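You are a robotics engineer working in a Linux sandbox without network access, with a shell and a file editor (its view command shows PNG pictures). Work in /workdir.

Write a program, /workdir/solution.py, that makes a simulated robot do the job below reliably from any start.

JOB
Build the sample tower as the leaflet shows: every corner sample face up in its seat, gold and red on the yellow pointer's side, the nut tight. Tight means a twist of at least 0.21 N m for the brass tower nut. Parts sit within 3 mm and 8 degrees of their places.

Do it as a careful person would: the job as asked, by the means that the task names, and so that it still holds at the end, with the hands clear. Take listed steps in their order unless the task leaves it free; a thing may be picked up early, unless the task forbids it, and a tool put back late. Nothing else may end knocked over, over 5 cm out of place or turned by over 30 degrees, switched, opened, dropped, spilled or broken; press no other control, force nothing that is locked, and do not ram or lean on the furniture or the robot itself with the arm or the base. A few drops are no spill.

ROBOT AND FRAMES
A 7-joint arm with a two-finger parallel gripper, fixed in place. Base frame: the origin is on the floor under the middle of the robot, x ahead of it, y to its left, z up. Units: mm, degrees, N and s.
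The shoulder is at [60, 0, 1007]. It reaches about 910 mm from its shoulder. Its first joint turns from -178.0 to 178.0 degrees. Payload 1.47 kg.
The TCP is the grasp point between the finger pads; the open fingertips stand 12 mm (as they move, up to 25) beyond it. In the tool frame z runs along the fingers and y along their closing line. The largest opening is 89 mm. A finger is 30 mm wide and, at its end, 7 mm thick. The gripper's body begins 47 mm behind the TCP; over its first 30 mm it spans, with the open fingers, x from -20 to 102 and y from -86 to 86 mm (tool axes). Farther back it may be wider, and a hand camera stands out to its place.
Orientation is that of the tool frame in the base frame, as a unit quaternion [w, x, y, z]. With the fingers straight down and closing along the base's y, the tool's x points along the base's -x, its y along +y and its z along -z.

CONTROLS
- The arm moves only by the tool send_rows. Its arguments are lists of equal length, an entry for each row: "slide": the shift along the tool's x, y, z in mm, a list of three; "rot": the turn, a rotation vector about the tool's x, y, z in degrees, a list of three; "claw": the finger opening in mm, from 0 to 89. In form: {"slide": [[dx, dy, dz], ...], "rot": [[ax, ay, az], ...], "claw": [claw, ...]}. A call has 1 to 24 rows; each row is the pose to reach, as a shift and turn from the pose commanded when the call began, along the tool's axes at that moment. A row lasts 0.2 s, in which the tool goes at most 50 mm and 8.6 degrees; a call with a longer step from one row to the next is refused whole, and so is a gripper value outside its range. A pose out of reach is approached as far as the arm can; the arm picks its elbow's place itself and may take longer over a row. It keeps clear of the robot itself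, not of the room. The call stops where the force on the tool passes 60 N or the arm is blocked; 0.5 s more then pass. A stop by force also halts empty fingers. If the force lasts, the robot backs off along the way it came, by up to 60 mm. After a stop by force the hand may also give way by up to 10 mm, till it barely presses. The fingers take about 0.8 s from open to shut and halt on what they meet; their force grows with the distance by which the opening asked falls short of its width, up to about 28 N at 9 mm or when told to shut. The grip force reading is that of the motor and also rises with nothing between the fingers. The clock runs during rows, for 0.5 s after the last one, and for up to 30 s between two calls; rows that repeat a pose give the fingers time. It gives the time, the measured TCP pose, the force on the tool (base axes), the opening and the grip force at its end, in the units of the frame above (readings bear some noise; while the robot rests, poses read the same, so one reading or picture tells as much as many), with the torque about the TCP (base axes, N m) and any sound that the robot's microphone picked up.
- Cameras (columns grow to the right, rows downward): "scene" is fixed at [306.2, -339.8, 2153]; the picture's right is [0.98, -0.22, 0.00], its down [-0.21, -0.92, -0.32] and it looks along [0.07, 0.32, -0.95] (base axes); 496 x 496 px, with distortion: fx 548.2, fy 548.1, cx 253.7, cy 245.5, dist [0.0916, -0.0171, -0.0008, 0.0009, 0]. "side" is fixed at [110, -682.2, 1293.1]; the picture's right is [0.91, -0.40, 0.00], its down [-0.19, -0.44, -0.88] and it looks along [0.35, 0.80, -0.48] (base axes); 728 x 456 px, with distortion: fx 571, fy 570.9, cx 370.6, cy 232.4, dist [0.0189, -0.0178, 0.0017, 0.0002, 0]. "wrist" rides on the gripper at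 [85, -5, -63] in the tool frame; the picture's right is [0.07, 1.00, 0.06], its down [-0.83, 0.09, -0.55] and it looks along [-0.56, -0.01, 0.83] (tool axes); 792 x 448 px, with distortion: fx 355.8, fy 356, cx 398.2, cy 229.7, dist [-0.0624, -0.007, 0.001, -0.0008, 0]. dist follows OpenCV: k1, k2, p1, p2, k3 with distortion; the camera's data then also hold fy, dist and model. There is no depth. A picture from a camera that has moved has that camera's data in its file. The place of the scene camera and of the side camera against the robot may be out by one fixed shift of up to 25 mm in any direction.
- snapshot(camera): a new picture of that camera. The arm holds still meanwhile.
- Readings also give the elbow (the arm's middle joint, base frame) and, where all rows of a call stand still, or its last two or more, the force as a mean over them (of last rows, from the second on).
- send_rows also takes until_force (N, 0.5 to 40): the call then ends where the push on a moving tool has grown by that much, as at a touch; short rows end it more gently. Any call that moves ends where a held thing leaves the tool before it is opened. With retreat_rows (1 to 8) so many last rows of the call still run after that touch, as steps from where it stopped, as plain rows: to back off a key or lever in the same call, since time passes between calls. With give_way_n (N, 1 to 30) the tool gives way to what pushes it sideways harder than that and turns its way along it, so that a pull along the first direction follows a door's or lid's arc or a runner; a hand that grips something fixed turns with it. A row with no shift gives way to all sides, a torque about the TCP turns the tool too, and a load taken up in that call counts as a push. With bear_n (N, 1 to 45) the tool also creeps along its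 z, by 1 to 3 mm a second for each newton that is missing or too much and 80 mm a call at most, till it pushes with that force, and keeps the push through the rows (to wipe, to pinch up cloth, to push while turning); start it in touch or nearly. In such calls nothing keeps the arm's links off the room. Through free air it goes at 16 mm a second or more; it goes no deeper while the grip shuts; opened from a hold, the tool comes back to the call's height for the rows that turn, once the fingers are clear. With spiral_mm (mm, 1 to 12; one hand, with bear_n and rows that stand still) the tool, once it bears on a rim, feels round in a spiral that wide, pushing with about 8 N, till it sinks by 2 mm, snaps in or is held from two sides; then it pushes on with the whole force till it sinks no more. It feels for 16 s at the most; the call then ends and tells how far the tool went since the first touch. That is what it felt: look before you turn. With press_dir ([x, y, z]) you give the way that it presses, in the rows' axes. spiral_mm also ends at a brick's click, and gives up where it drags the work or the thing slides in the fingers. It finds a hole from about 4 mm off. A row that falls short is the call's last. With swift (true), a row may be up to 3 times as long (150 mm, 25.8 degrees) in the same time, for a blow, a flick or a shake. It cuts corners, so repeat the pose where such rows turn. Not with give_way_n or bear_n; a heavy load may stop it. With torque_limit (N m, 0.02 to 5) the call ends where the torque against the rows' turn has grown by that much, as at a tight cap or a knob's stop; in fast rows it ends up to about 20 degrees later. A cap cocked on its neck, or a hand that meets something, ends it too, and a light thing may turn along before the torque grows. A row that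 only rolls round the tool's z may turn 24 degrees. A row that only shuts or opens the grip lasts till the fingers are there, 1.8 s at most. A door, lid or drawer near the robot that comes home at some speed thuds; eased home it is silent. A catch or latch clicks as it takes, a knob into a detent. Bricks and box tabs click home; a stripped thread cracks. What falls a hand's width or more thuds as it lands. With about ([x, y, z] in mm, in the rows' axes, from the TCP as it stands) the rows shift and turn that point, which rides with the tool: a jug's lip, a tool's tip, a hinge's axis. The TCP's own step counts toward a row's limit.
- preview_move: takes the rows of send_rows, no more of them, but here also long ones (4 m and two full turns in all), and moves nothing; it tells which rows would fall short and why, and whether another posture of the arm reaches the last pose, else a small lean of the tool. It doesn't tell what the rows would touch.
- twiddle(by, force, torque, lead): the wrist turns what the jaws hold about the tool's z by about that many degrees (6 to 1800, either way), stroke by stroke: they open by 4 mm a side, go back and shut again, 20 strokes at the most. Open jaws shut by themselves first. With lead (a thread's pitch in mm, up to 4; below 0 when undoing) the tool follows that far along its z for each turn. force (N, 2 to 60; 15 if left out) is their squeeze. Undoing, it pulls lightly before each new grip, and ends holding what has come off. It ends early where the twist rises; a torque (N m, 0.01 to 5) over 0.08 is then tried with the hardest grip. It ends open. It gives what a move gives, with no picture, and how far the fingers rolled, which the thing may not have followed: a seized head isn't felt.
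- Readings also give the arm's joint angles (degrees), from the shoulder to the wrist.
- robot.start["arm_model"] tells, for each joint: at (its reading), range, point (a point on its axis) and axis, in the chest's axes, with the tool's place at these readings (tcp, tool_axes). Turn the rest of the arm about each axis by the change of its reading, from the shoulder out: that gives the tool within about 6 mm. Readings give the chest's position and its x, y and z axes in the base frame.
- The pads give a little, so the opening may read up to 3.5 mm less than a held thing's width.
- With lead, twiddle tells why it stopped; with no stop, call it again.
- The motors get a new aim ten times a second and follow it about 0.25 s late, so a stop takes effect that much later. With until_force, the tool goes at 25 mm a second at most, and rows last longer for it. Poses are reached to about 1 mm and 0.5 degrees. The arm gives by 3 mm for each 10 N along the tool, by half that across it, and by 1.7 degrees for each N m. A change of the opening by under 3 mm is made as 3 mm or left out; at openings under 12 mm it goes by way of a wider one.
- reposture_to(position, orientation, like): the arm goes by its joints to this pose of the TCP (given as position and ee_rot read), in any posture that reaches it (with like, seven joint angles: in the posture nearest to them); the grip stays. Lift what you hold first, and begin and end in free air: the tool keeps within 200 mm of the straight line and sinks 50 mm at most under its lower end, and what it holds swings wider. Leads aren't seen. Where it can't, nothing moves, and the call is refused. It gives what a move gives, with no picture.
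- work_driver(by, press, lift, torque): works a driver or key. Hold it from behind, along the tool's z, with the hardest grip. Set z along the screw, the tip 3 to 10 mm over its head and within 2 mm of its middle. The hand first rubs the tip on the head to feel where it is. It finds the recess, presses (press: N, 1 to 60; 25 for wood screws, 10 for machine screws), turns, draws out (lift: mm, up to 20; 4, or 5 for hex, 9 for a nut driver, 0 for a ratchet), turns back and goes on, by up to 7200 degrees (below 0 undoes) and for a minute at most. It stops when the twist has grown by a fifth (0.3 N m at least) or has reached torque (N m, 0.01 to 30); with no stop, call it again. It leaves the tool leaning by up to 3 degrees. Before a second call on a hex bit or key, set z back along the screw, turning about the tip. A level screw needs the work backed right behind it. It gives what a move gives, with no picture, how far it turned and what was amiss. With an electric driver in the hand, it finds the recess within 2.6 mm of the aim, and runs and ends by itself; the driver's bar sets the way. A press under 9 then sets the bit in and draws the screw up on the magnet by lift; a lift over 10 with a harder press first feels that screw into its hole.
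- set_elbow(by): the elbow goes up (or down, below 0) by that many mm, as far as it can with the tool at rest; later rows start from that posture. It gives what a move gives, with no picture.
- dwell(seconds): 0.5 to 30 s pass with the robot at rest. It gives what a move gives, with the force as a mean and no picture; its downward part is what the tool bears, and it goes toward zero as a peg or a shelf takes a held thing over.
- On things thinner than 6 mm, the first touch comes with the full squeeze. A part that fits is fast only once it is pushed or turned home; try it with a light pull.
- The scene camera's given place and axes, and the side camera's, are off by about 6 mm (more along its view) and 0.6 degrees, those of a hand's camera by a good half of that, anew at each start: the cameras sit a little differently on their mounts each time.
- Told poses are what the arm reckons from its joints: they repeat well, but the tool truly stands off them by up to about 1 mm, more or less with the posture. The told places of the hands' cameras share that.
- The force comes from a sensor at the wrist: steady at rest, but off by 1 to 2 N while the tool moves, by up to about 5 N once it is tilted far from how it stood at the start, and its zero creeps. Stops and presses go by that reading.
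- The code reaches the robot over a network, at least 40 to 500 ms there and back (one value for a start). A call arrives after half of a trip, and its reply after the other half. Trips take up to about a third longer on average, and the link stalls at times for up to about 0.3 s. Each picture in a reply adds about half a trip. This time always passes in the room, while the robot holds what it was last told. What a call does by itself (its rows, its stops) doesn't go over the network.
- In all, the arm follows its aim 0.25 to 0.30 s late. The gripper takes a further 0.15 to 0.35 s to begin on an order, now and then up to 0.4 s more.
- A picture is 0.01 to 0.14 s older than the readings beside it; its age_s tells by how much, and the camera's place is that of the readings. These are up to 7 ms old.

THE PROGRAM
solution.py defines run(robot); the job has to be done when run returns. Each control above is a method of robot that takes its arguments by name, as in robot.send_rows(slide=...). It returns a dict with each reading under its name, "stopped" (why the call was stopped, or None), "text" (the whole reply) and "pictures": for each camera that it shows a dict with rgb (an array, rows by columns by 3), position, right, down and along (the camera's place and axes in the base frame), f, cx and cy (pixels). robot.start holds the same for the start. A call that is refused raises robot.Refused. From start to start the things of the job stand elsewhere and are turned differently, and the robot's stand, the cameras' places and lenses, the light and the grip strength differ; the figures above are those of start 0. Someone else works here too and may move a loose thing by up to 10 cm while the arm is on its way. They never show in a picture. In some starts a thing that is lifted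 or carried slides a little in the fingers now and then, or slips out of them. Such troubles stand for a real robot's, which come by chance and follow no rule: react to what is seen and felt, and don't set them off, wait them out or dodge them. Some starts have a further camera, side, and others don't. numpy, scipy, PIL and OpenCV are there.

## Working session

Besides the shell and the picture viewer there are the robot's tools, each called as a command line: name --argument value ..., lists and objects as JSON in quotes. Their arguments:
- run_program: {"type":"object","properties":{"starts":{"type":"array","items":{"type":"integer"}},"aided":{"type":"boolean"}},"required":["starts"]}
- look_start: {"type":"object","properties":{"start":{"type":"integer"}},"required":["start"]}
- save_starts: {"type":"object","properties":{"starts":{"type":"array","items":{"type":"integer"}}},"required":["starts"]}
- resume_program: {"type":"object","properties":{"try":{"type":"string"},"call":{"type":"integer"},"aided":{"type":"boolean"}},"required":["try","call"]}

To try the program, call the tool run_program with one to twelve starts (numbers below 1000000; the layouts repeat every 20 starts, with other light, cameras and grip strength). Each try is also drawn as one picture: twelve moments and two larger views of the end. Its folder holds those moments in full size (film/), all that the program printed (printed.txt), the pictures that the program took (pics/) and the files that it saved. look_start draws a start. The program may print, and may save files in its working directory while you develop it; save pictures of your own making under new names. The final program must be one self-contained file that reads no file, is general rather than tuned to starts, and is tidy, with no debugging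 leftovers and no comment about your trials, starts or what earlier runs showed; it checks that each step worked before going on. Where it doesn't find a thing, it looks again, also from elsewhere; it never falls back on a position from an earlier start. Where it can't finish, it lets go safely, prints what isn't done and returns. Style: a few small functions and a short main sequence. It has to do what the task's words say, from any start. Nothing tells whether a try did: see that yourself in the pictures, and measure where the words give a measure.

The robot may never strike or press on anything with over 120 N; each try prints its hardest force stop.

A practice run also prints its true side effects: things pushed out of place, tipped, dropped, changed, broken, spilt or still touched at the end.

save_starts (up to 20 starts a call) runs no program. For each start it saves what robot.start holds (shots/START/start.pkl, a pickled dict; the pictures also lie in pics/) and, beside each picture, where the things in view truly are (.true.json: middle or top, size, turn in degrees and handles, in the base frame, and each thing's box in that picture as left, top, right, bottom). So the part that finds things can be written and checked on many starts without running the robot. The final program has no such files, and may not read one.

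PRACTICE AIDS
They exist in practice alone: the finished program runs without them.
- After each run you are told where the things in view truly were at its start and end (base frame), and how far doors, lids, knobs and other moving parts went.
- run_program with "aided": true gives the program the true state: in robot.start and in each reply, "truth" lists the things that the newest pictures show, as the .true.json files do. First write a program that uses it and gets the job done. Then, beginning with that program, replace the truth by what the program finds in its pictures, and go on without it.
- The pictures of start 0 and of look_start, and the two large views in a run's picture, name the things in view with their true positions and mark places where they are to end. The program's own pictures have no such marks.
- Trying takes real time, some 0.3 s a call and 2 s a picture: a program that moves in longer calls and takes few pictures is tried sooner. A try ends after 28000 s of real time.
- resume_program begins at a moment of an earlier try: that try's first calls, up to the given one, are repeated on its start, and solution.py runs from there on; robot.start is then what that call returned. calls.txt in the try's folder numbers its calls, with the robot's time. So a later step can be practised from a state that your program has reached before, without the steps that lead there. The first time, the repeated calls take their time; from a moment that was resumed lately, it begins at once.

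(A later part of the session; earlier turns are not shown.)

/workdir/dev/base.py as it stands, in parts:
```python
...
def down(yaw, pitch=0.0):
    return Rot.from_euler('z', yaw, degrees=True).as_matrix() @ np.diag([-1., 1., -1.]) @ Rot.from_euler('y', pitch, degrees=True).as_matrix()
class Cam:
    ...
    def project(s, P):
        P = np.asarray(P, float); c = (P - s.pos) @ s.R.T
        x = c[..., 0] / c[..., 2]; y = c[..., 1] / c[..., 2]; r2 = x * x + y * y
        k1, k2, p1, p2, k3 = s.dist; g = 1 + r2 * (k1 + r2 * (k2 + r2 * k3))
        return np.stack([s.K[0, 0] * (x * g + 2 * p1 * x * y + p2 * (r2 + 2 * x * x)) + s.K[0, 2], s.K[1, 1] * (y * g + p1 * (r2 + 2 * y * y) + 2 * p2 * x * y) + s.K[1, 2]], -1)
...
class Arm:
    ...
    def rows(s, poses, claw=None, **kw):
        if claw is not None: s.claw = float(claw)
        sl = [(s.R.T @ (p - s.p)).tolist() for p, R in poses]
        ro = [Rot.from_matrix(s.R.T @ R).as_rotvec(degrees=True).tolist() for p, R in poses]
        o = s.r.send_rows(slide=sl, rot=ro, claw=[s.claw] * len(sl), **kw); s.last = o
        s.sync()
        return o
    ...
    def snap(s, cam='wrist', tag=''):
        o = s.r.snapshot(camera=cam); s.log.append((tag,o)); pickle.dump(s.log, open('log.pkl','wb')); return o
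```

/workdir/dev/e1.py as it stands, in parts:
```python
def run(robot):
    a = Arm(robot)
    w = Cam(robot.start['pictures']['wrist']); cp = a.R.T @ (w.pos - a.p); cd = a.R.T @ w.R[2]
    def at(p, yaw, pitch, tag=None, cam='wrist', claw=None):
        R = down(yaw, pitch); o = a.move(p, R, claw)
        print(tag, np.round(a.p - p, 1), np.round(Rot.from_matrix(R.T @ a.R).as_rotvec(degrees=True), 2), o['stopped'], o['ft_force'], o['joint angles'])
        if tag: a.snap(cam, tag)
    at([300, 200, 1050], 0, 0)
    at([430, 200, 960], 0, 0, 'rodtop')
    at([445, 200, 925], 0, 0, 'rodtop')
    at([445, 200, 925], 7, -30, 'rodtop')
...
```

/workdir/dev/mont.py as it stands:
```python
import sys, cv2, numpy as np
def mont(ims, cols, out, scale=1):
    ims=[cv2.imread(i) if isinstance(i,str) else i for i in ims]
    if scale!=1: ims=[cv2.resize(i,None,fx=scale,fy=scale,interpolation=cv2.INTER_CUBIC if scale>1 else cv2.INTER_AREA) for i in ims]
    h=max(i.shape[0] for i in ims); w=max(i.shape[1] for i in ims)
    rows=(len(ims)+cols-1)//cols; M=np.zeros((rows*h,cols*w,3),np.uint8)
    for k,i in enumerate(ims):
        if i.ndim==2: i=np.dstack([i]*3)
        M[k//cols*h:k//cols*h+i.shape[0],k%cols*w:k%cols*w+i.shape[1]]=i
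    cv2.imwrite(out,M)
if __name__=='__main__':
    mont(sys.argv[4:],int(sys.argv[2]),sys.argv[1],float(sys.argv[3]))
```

View /workdir/v/a.png

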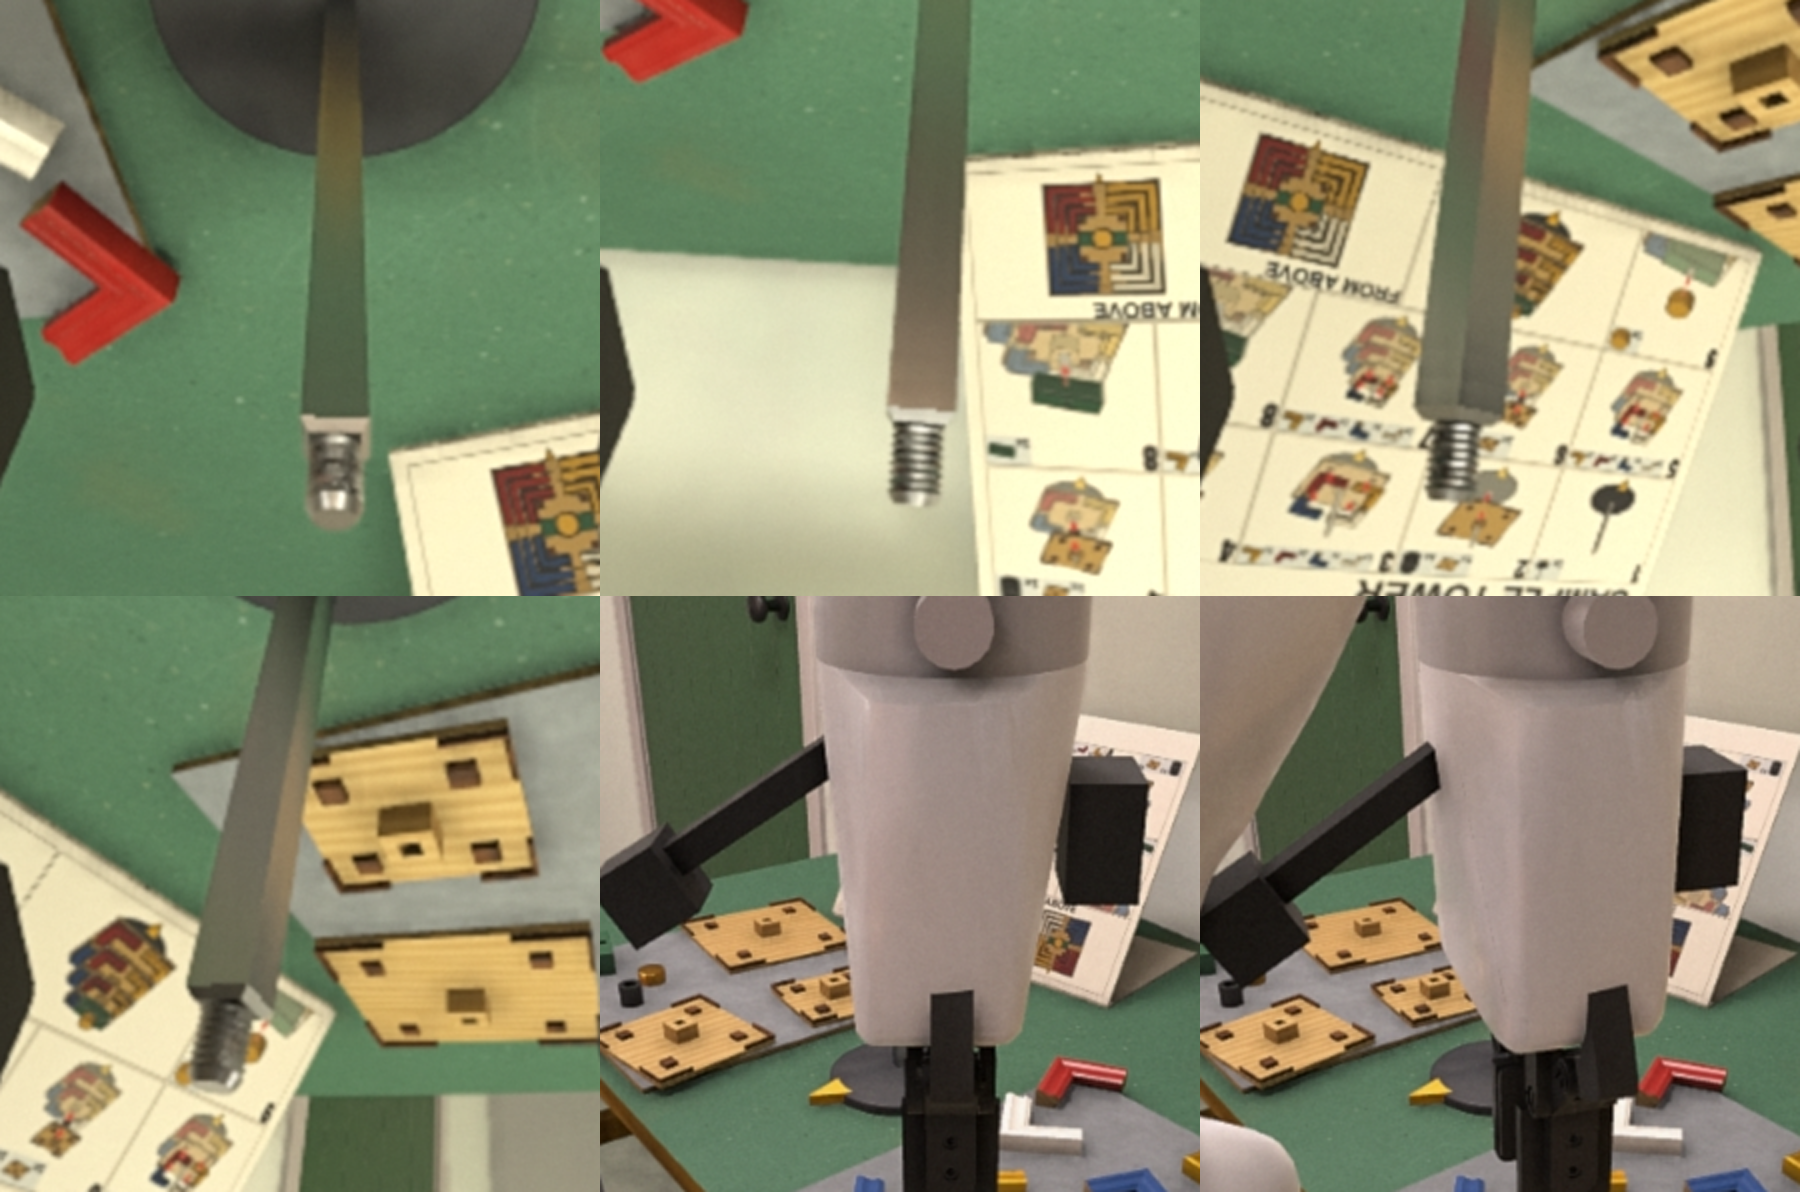

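View /workdir/v/b.png

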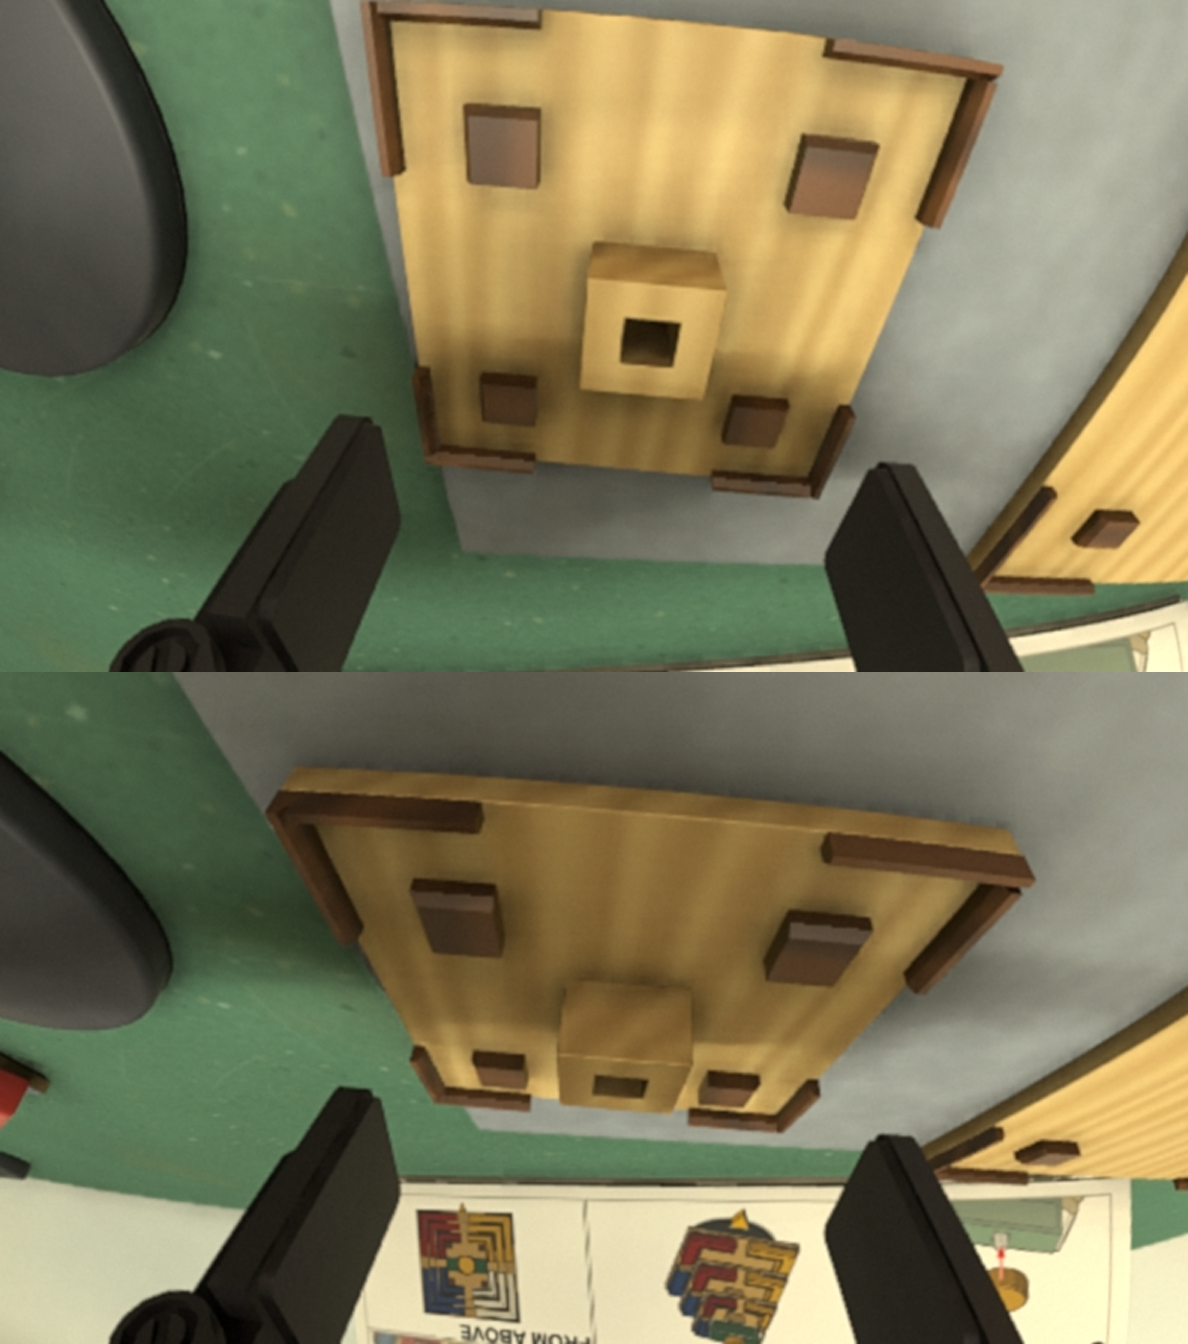

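```bash
cd /workdir; cat > /tmp/d.py <<'E'
import sys; sys.path.insert(0,'dev')
from base import *
from mont import mont
L=pickle.load(open('runs/005_start0/log.pkl','rb'))
c=Cam(L[18][1]['pictures']['side'])
R=down(-24); p=np.array([240.2,-380.9,1081.4])
S=4
xs=np.arange(120,-100,-1/S); zs=np.arange(-170,40,1/S)
X,Z=np.meshgrid(xs,zs); P=p+X[...,None]*R[:,0]+Z[...,None]*R[:,2]
uv=c.project(P).astype(np.float32)
im=cv2.remap(c.rgb[:,:,::-1].copy(),uv[...,0],uv[...,1],cv2.INTER_CUBIC)
im=(255*(im/255.)**0.7).astype(np.uint8)
for x in range(-100,121,20):
    cv2.line(im,((120-x)*S,0),((120-x)*S,2000),(0,255,255),1); cv2.putText(im,str(x),((120-x)*S,12),0,.4,(0,0,255))
for z in range(-160,41,20):
    cv2.line(im,(0,(z+170)*S),(2000,(z+170)*S),(0,255,255),1); cv2.putText(im,str(z),(0,(z+170)*S),0,.4,(0,0,255))
cv2.imwrite('v/a.png',im)
E
python3 /tmp/d.py
```

```text
(no output)
```

View /workdir/v/a.png

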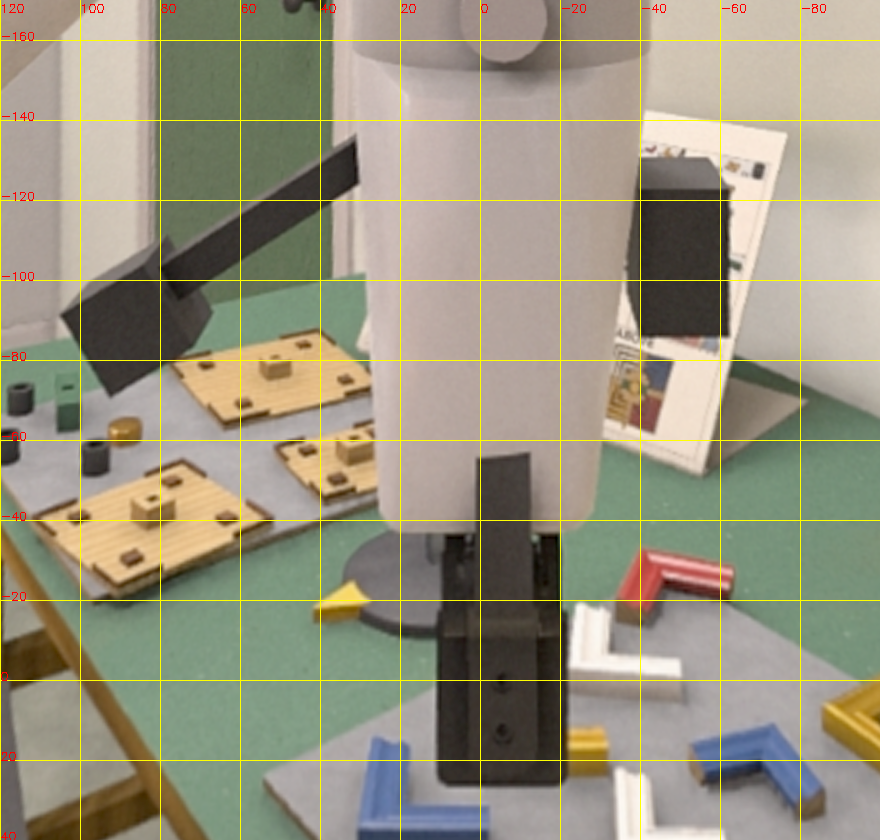

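```bash
cd /workdir
cat > dev/kin.py <<'E'

def wrap(a, period=360.0):
    return (a + period / 2) % period - period / 2
def turn(axis, deg):
    return cv2.Rodrigues(np.radians(deg) * np.asarray(axis, float))[0]
X, Y, Z = np.eye(3)
def hand(heading, lean=0.0):
    return turn(Z, heading) @ turn(Y, lean) @ np.diag([1., -1., -1.])
SH = np.array([60., 0, 1007])
def azim(p):
    return np.degrees(np.arctan2(p[1] - SH[1], p[0] - SH[0]))
def split(R):
    z = -R[:, 2]; ax = np.cross(Z, z); n = np.linalg.norm(ax)
    t = ax / n * np.degrees(np.arctan2(n, z[2])) if n > 1e-9 else np.zeros(3)
    x = turn(-t, 1) @ R[:, 0]; h = np.degrees(np.arctan2(x[1], x[0]))
    return h, turn(Z, -h) @ t
class Arm2(Arm):
    def __init__(s, robot):
        Arm.__init__(s, robot); s.m = robot.start['arm_model']; s.chest = np.array(robot.start['chest position'])
    def fk(s, q):
        m = s.m; R = np.eye(3); t = s.chest.copy(); ax = []; pt = []
        for a, p, d in zip(m['axis'], m['point'], np.asarray(q) - m['at']):
            ax.append(R @ a); pt.append(R @ p + t); T = turn(a, d); t = t + R @ (p - T @ p); R = R @ T
        return R @ m['tcp'] + t, R @ np.array(m['tool_axes']).T, np.array(ax), np.array(pt)
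    def ik(s, p, R):
        az = azim(p - 247 * R[:, 2]); q = np.array([az, 15, 0, 95, 0, 70, wrap(az - split(R)[0])], float)
        free = [0, 1, 3, 4, 5, 6]
        for _ in range(40):
            p0, R0, ax, pt = s.fk(q); e = np.r_[(p - p0) / 300, cv2.Rodrigues(R @ R0.T)[0].ravel()]
            if np.abs(e).max() < 1e-3: return q
            J = np.c_[np.cross(ax, p0 - pt) / 300, ax][free].T
            d = np.degrees(np.linalg.solve(J.T @ J + 1e-4 * np.eye(6), J.T @ e)); q[free] += d * min(1, 25 / np.abs(d).max())
        return None
    def go(s, p, R, claw=None):
        p = np.array(p, float); ends = []
        for pp, RR in ((s.p, s.R), (p, R)):
            w = pp - 247 * RR[:, 2]; h, t = split(RR); az = azim(w)
            ends.append(np.r_[az, np.hypot(*(w - SH)[:2]), pp[2], wrap(h - az), t])
        j7 = s.last['joint angles'][6]; ends[0][3] = -j7 + wrap(ends[0][3] + j7)
        def pose(u):
            v = ends[0] + (ends[1] - ends[0]) * u
            RR = turn(Z, v[0] + v[3]) @ turn(v[4:], 1) @ np.diag([1., -1., -1.])
            pp = SH + turn(Z, v[0])[:, 0] * v[1] + 247 * RR[:, 2]; pp[2] = v[2]
            return pp, RR
        for n in range(1, 200):
            P = [pose(u) for u in np.linspace(0, 1, n + 1)]
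            if all(np.linalg.norm(a[0] - b[0]) < 45 and np.linalg.norm(cv2.Rodrigues(a[1].T @ b[1])[0]) < np.radians(7.5) for a, b in zip(P, P[1:])): break
        for i in range(1, n + 1, 20):
            o = s.rows(P[i:i + 20], claw)
            if o['stopped']: break
        return o
E
cat > dev/e1.py <<'E'
def run(robot):
    a = Arm2(robot)
    def at(p, h, lean, tag=None, cam='wrist', claw=None):
        R = hand(h, lean); q=a.ik(np.array(p,float),R)
        if q is None: print('no ik',p,h,lean); return
        o = a.go(p, R, claw)
        print(tag, np.round(a.p - p, 1), np.round(Rot.from_matrix(R.T @ a.R).as_rotvec(degrees=True), 2), o['stopped'], np.round(o['joint angles']), np.round(q))
        if tag:
            o2=a.snap(cam, tag); o2['pose']=(a.p,a.R)
    at([260, 540, 1050], 0, 0)
    at([260, 580, 830], 0, 0, 'header')
    at([250, 580, 800], 0, 25, 'header')
    at([290, 505, 800], 0, 25, 'nut')
    at([290, 505, 810], 90, 0, 'nut')
    at([260, 580, 820], 90, 0, 'header')
    at([260, 580, 815], 180, 25, 'header')
    at([260, 540, 1020], 90, 0)
    at([446, 13, 1020], 0, 0)
    at([446, 13, 800], -21, 0, 'gold')
    at([446, 0, 795], -21, 30, 'gold')
    at([446, 13, 795], 69, 30, 'gold')
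    at([473, -84, 795], 63, 30, 'white')
    at([406, -124, 795], 62, 30, 'red')
    at([406, -124, 795], -28, 0, 'red')
    at([562, -212, 795], -103, 30, 'sgold')
    at([562, -212, 795], -103, 0, 'sgold')
    at([562, -212, 795], -13, 0, 'sgold')
    at([480, -212, 795], 70, 10, 'sblue')
    at([535, -75, 1000], -6, 0)
    at([240, -380, 1080], 66, 0, 'grip', 'side', 22)
    at([240, -380, 1080], -114, 0, 'grip', 'side', 22)
    a.snap()
    o=robot.set_elbow(by=200); print(o['text'])
    o=robot.reposture_to(position=o['position'],orientation=o['ee_rot'],like=a.ik(a.p,a.R).tolist()); print(o['text'])
E
cat dev/base.py dev/kin.py dev/e1.py > solution.py
```

```text
(no output)
```

run_program --starts '[0]'

```text
start 0: the program ran to its end; ended at 66 s after 45 calls; force stops 0; side effects: none; picture: runs/006_start0/film.png
truly, at the start (base frame, mm): tower foot middle [438.0, 200.0, 839.0], turned -83.0 degrees; black sleeve middle [199.0, 603.0, 764.0], turned -172.0 degrees; large tier middle [432.0, 577.0, 764.0], turned -173.0 degrees; large gold corner sample middle [446.0, 13.0, 761.0], turned -21.0 degrees; large red corner sample middle [589.0, 95.0, 761.0], turned -135.0 degrees; large blue corner sample middle [362.0, -15.0, 761.0], turned -25.0 degrees; large white corner sample middle [525.0, 53.0, 761.0], turned -31.0 degrees; black sleeve middle [179.0, 507.0, 764.0], turned 48.0 degrees; medium tier middle [276.0, 345.0, 764.0], turned -160.0 degrees; medium gold corner sample middle [632.0, -72.0, 761.0], turned -80.0 degrees; medium red corner sample middle [406.0, -124.0, 761.0], turned -28.0 degrees; medium blue corner sample middle [535.0, -75.0, 761.0], turned 174.0 degrees; medium white corner sample middle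 [473.0, -84.0, 761.0], turned -27.0 degrees; black sleeve middle [247.0, 457.0, 764.0], turned -169.0 degrees; small tier middle [449.0, 380.0, 764.0], turned 8.0 degrees; small gold corner sample middle [562.0, -212.0, 760.0], turned -103.0 degrees
truly, at the end (base frame, mm): tower foot middle [438.0, 200.0, 839.0], turned -83.0 degrees; black sleeve middle [199.0, 603.0, 764.0], turned -172.0 degrees; large tier middle [432.0, 577.0, 764.0], turned -173.0 degrees; large gold corner sample middle [446.0, 13.0, 761.0], turned -21.0 degrees; large red corner sample middle [589.0, 95.0, 761.0], turned -135.0 degrees; large blue corner sample middle [362.0, -15.0, 761.0], turned -25.0 degrees; large white corner sample middle [525.0, 53.0, 761.0], turned -31.0 degrees; black sleeve middle [179.0, 507.0, 764.0], turned 48.0 degrees; medium tier middle [276.0, 345.0, 764.0], turned -160.0 degrees; medium gold corner sample middle [632.0, -72.0, 761.0], turned -80.0 degrees; medium red corner sample middle [406.0, -124.0, 761.0], turned -28.0 degrees; medium blue corner sample middle [535.0, -75.0, 761.0], turned 174.0 degrees; medium white corner sample middle [473.0, -84.0, 761.0], turned -27.0 degrees; black sleeve middle [247.0, 457.0, 764.0], turned -169.0 degrees; small tier middle [449.0, 380.0, 764.0], turned 8.0 degrees; small gold corner sample middle [562.0, -212.0, 760.0], turned -103.0 degrees
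0.   0.  83.  -0.  78. -20.]
None [1.3 0.8 0.2] [ 0.    0.11 -0.34] None [ 12. -18.  -9. 126.  -3.  71.   4.] [  2. -18.   0. 126.  -0.  71.   2.]
gold [0.3 0.1 0.9] [-0.13 -0.09 -0.02] None [ 10.   2.  -8. 146.   0.  32.  23.] [  2.   2.   0. 146.   0.  32.  23.]
gold [-0.8 -0.1 -0.5] [ 0.39 -0.12  0.26] None [  3.  22.  -8. 118.  12.  70.   9.] [ -5.  22.   0. 118.   9.  69.  11.]
gold [0.3 0.1 0. ] [-0.39 -0.3  -0.38] None [ 13.  14.   1. 131. -30.  57. -34.] [ 14.  14.   0. 131. -29.  57. -34.]
white [ 0.1 -0.5 -0.2] [0.04 0.23 0.08] None [  5.  18.  -5. 126. -31.  55. -40.] [  0.  18.   0. 126. -33.  55. -39.]
red [-1.  -0.2  0. ] [-0.   -0.05  0.22] None [  2.   8.  -8. 140. -36.  49. -40.] [ -6.   8.   0. 140. -37.  50. -39.]
red [0.8 0.3 0.3] [-0.06 -0.22 -0.23] None [ -6.   0. -14. 150.   0.  30.   8.] [-20.   0.   0. 150.   0.  30.   8.]
sgold [ 0.2  0.2 -0.1] [-0.05  0.14  0.21] None [-19.  36. -17.  99.  42.  66.  45.] [-33.  35.   0. 100.  32.  61.  50.]
sgold [-0.4 -0.9  0.6] [ 0.3  -0.2  -0.18] None [  2.  30. -28. 110.  20.  44.  66.] [-23.  27.   0. 110.  -0.  42.  80.]
sgold [-0.3  0.9 -0.4] [-0.13 -0.1  -0.03] None [-12.  28. -11. 110.   7.  42. -15.] [-23.  27.   0. 110.  -0.  42. -10.]
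sblue [ 0.4  0.2 -0.6] [ 0.23 -0.08  0.34] None [-20.  16.  -4. 128. -15.  36. -81.] [-24.  16.   0. 129. -17.  36. -80.]
None [-1.   0.3  0.8] [-0.1   0.23 -0.16] None [ -9.   1.   0. 111.  -0.  68.  -3.] [ -9.   1.   0. 110.  -0.  69.  -3.]
grip [-0.7 -0.4 -0.2] [ 0.23  0.28 -0.01] None [ -29.  -13.  -31.  110.   -7.   82. -125.] [ -65.  -11.    0.  110.   -0.   81. -131.]
grip [ 0.2 -0.2  0.1] [ 0.13  0.22 -0.01] None [-46. -12. -17. 111.  -4.  81.  52.] [-65. -11.   0. 110.  -0.  81.  49.]
t: 65.0
position: [240.2, -380.3, 1080.2]
ee_rot: [-0.001, -0.546, 0.838, -0.002]
ft_force: [-0.1, -0.1, -0.4]
torque: [0.01, 0.0, -0.01]
gripper_width: 21.9
grasp_force: 0.0
joint angles: [-45.7, -12.0, -16.7, 110.5, -3.5, 80.8, 52.3]
elbow: [41.0, -2.0, 1303.9]
out of reach, approached as far as the arm can: row 1
chest position: [0.1, 0.0, 1006.9]
chest axes: [[1.0, 0.0, 0.0], [0.0, 1.0, 0.0], [0.0, 0.0, 1.0]]
t: 66.2
position: [240.8, -379.9, 1080.4]
ee_rot: [0.0, -0.547, 0.837, -0.001]
ft_force: [0.2, 0.1, -0.2]
torque: [-0.02, 0.04, -0.02]
gripper_width: 21.9
grasp_force: 0.0
joint angles: [-62.9, -11.4, -1.4, 110.5, -0.3, 80.7, 49.5]
elbow: [55.9, 5.0, 1304.9]
chest position: [0.1, 0.0, 1006.9]
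chest axes: [[1.0, 0.0, 0.0], [0.0, 1.0, 0.0], [0.0, 0.0, 1.0]]
```

```bash
cd /workdir; cat > /tmp/d.py <<'E'
import sys; sys.path.insert(0,'dev')
from base import *
from mont import mont
L=pickle.load(open('runs/006_start0/log.pkl','rb'))
print([(i,t) for i,(t,o) in enumerate(L)])
g=lambda i:list(L[i][1]['pictures'].values())[0]['rgb'][:,:,::-1]
mont([g(i)[110:430,220:600] for i in [0,1,2,4,5,7,8,10,12]],3,'v/a.png',1.6)
E
python3 /tmp/d.py
```

```text
[(0, 'header'), (1, 'header'), (2, 'nut'), (3, 'nut'), (4, 'header'), (5, 'header'), (6, 'gold'), (7, 'gold'), (8, 'gold'), (9, 'white'), (10, 'red'), (11, 'red'), (12, 'sgold'), (13, 'sgold'), (14, 'sgold'), (15, 'sblue'), (16, 'grip'), (17, 'grip'), (18, '')]
```

View /workdir/v/a.png

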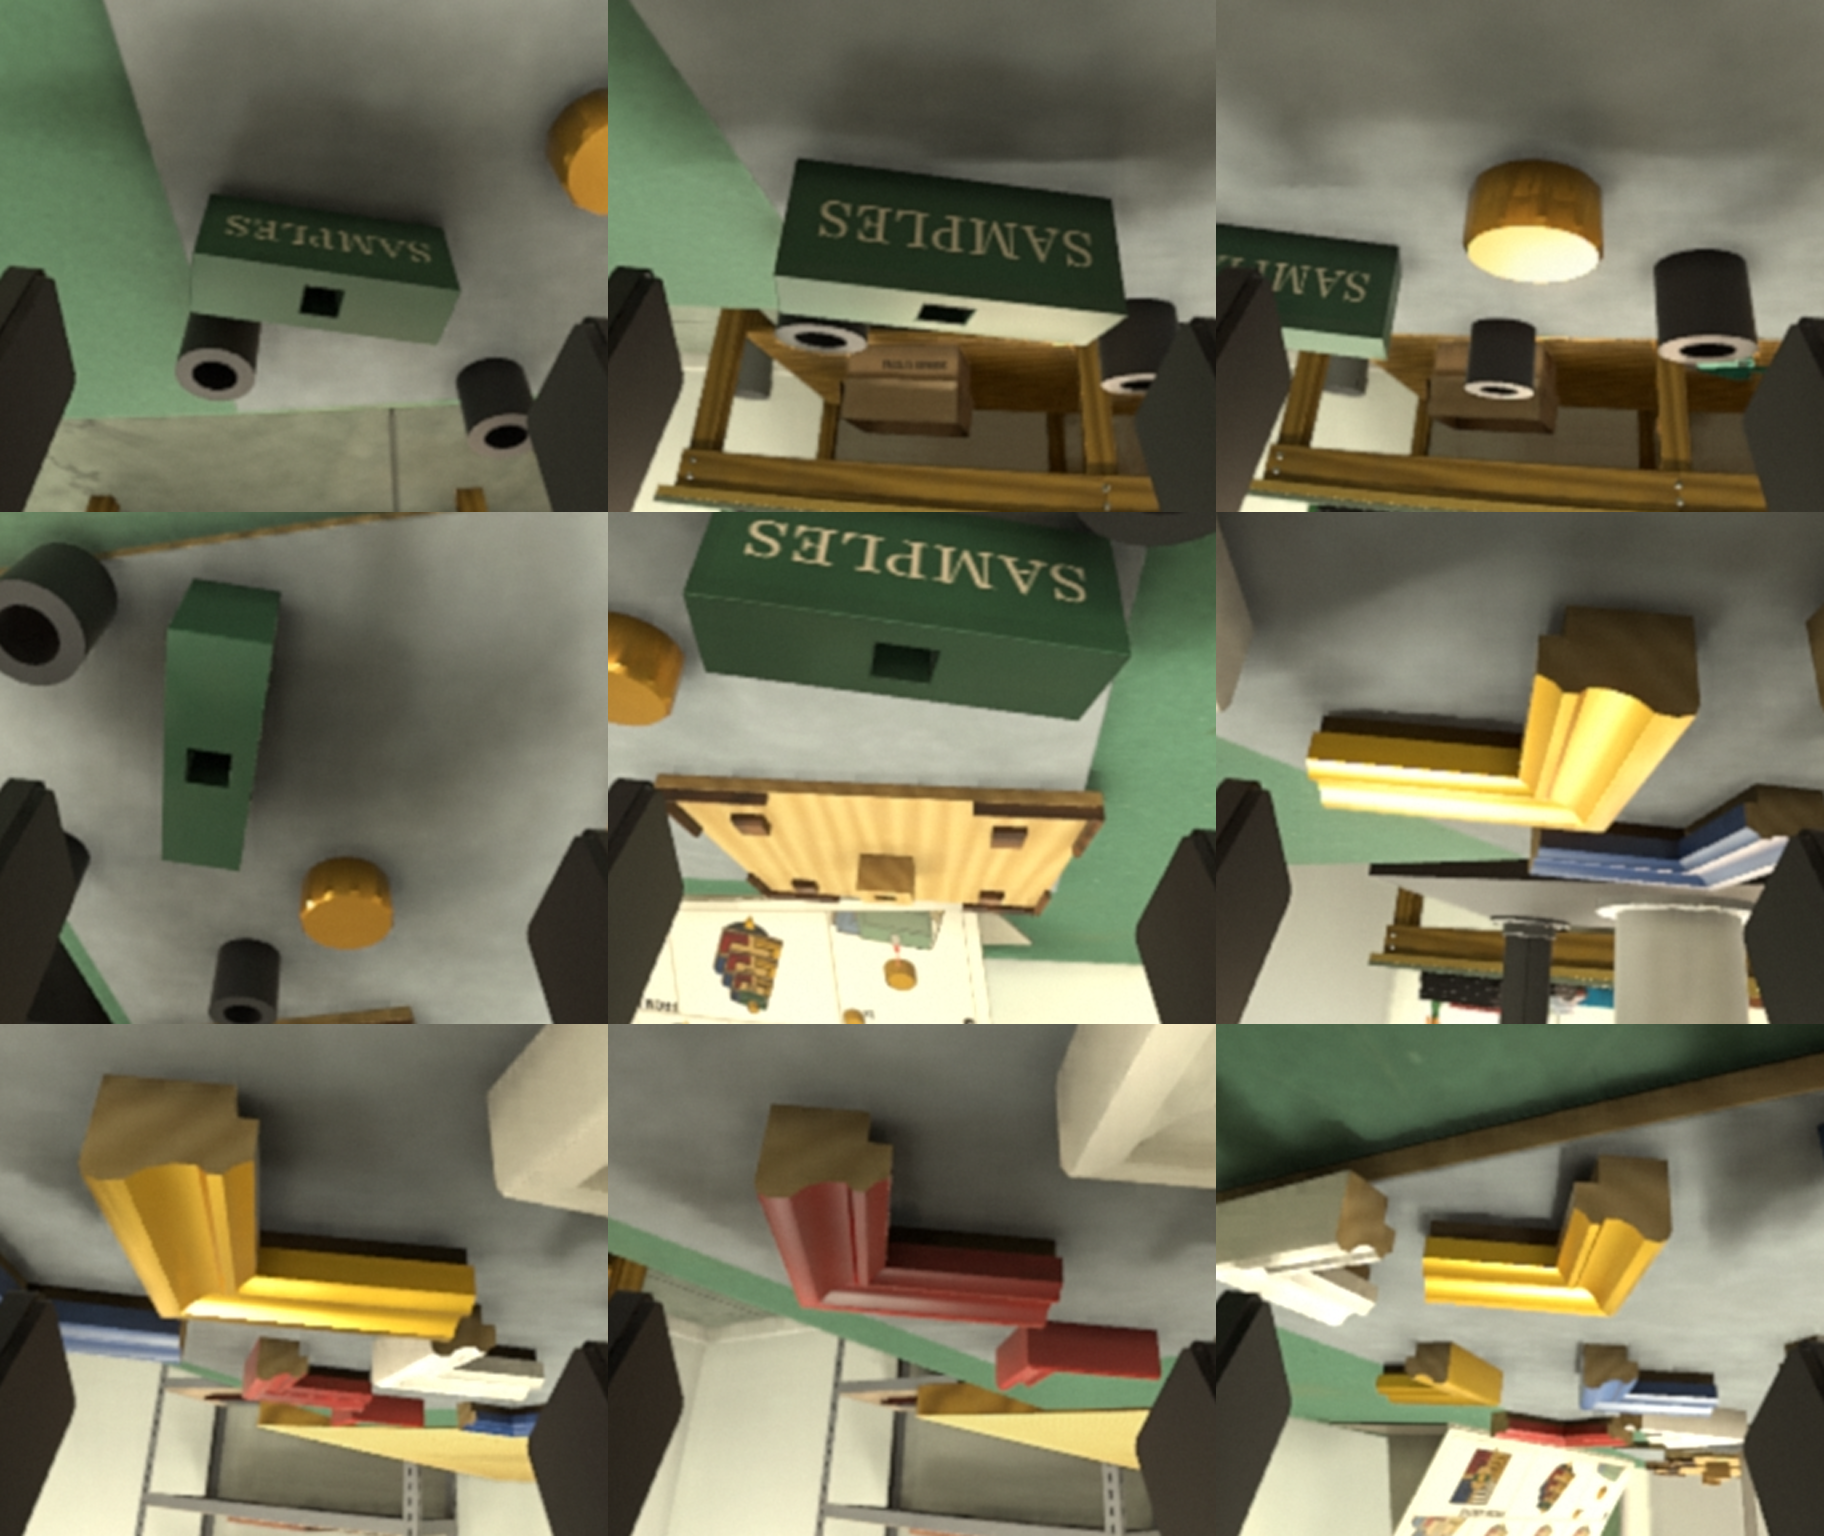

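```bash
cd /workdir; mkdir -p src; cat > src/a_geom.py <<'E'
"""Builds the sample tower: three rounds of sleeve, tier and four corner samples, then header and nut.

Units are mm, degrees and N. A pose is a 4x4 matrix in the robot's base frame.
"""
import itertools

import cv2
import numpy as np
from scipy import ndimage
from scipy.spatial import cKDTree

X, Y, Z = np.eye(3)
FINGERS_DOWN = np.diag([1.0, -1.0, -1.0, 1.0])


class Trouble(Exception):
    """A step did not work out."""


# ---------------------------------------------------------------- poses

def wrap(angle, period=360.0):
    return (angle + period / 2) % period - period / 2


def unit(v):
    return v / np.maximum(np.linalg.norm(v, axis=-1, keepdims=True), 1e-9)


def shift(x=0.0, y=0.0, z=0.0):
    pose = np.eye(4)
    pose[:3, 3] = x, y, z
    return pose


def turn(rotvec):
    pose = np.eye(4)
    pose[:3, :3] = cv2.Rodrigues(np.radians(np.asarray(rotvec, float)))[0]
    return pose


def rotvec(pose):
    return np.degrees(cv2.Rodrigues(np.ascontiguousarray(pose[:3, :3]))[0].ravel())


def nudge(six):
    """A pose from a shift and a rotation vector."""
    return shift(*six[:3]) @ turn(six[3:6])


def inv(pose):
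    return np.linalg.inv(pose)


def apply(pose, points):
    return np.asarray(points, float) @ pose[:3, :3].T + pose[:3, 3]


def bearing(v):
    return np.degrees(np.arctan2(v[1], v[0]))


def swing(a, b):
    """The shortest turn that takes direction a to direction b, as a rotation vector."""
    axis = np.cross(a, b)
    return unit(axis) * np.degrees(np.arctan2(np.linalg.norm(axis), np.dot(a, b)))


def tilt(pose):
    return np.degrees(np.arccos(np.clip(pose[2, 2], -1, 1)))


def apart(a, b):
    """Distance and angle between two poses."""
    return np.linalg.norm(a[:3, 3] - b[:3, 3]), np.linalg.norm(rotvec(inv(a) @ b))


def hand_at(point, heading, lean=0.0):
    """Tool pose, fingers down, its camera on the heading's side; a positive lean lowers the camera."""
    return shift(*point) @ turn(Z * heading) @ turn(Y * lean) @ FINGERS_DOWN


E
cat > /tmp/d.py <<'E'
import sys; sys.path.insert(0,'dev')
from base import *
from mont import mont
def ortho(c,org,ax,ay,rx,ry,S,grid=5):
    xs=np.arange(rx[0],rx[1],1/S); ys=np.arange(ry[1],ry[0],-1/S)
    Xx,Yy=np.meshgrid(xs,ys); P=np.array(org)+Xx[...,None]*ax+Yy[...,None]*ay
    uv=c.project(P).astype(np.float32)
    im=cv2.remap(c.rgb[:,:,::-1].copy(),uv[...,0],uv[...,1],cv2.INTER_CUBIC); ov=im.copy()
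    for x in range(int(rx[0]//grid*grid),int(rx[1]),grid):
        cv2.line(ov,(int((x-rx[0])*S),0),(int((x-rx[0])*S),3000),(255,255,0),1); cv2.putText(im,str(x),(int((x-rx[0])*S),12),0,.35,(0,0,255))
    for y in range(int(ry[0]//grid*grid),int(ry[1]),grid):
        cv2.line(ov,(0,int((ry[1]-y)*S)),(3000,int((ry[1]-y)*S)),(255,255,0),1); cv2.putText(im,str(y),(0,int((ry[1]-y)*S)),0,.35,(0,0,255))
    return cv2.addWeighted(im,.75,ov,.25,0)
d=lambda a:np.array([np.cos(np.radians(a)),np.sin(np.radians(a)),0])
Zz=np.array([0,0,1.])
L5=pickle.load(open('runs/005_start0/log.pkl','rb')); L6=pickle.load(open('runs/006_start0/log.pkl','rb')); L3=pickle.load(open('runs/003_start0/log.pkl','rb'))
C=lambda L,i:Cam(L[i][1]['pictures']['wrist'])
a=ortho(C(L5,6),[449,380,761],d(8),d(98),(-60,60),(-60,60),4,10)
b=ortho(C(L3,7),[432,577,761],d(7),d(97),(-90,30),(-90,30),4,10)
c=ortho(C(L6,8),np.array([446,13,753])+34.5*d(69),d(159),Zz,(0,40),(-10,30),12)
e=ortho(C(L6,10),np.array([406,-124,753])+27.5*d(62),d(152),Zz,(-5,35),(-10,30),12)
f=ortho(C(L6,12),np.array([562,-212,753])+21*d(-103),d(-13),Zz,(-35,5),(-10,30),12)
g=ortho(C(L3,12),[438+14,202,756],d(187),d(277),(-80,112),(-96,96),2.5,10)
mont([a,b,g,c,e,f],3,'v/a.png')
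E
python3 /tmp/d.py
```

```text
(no output)
```

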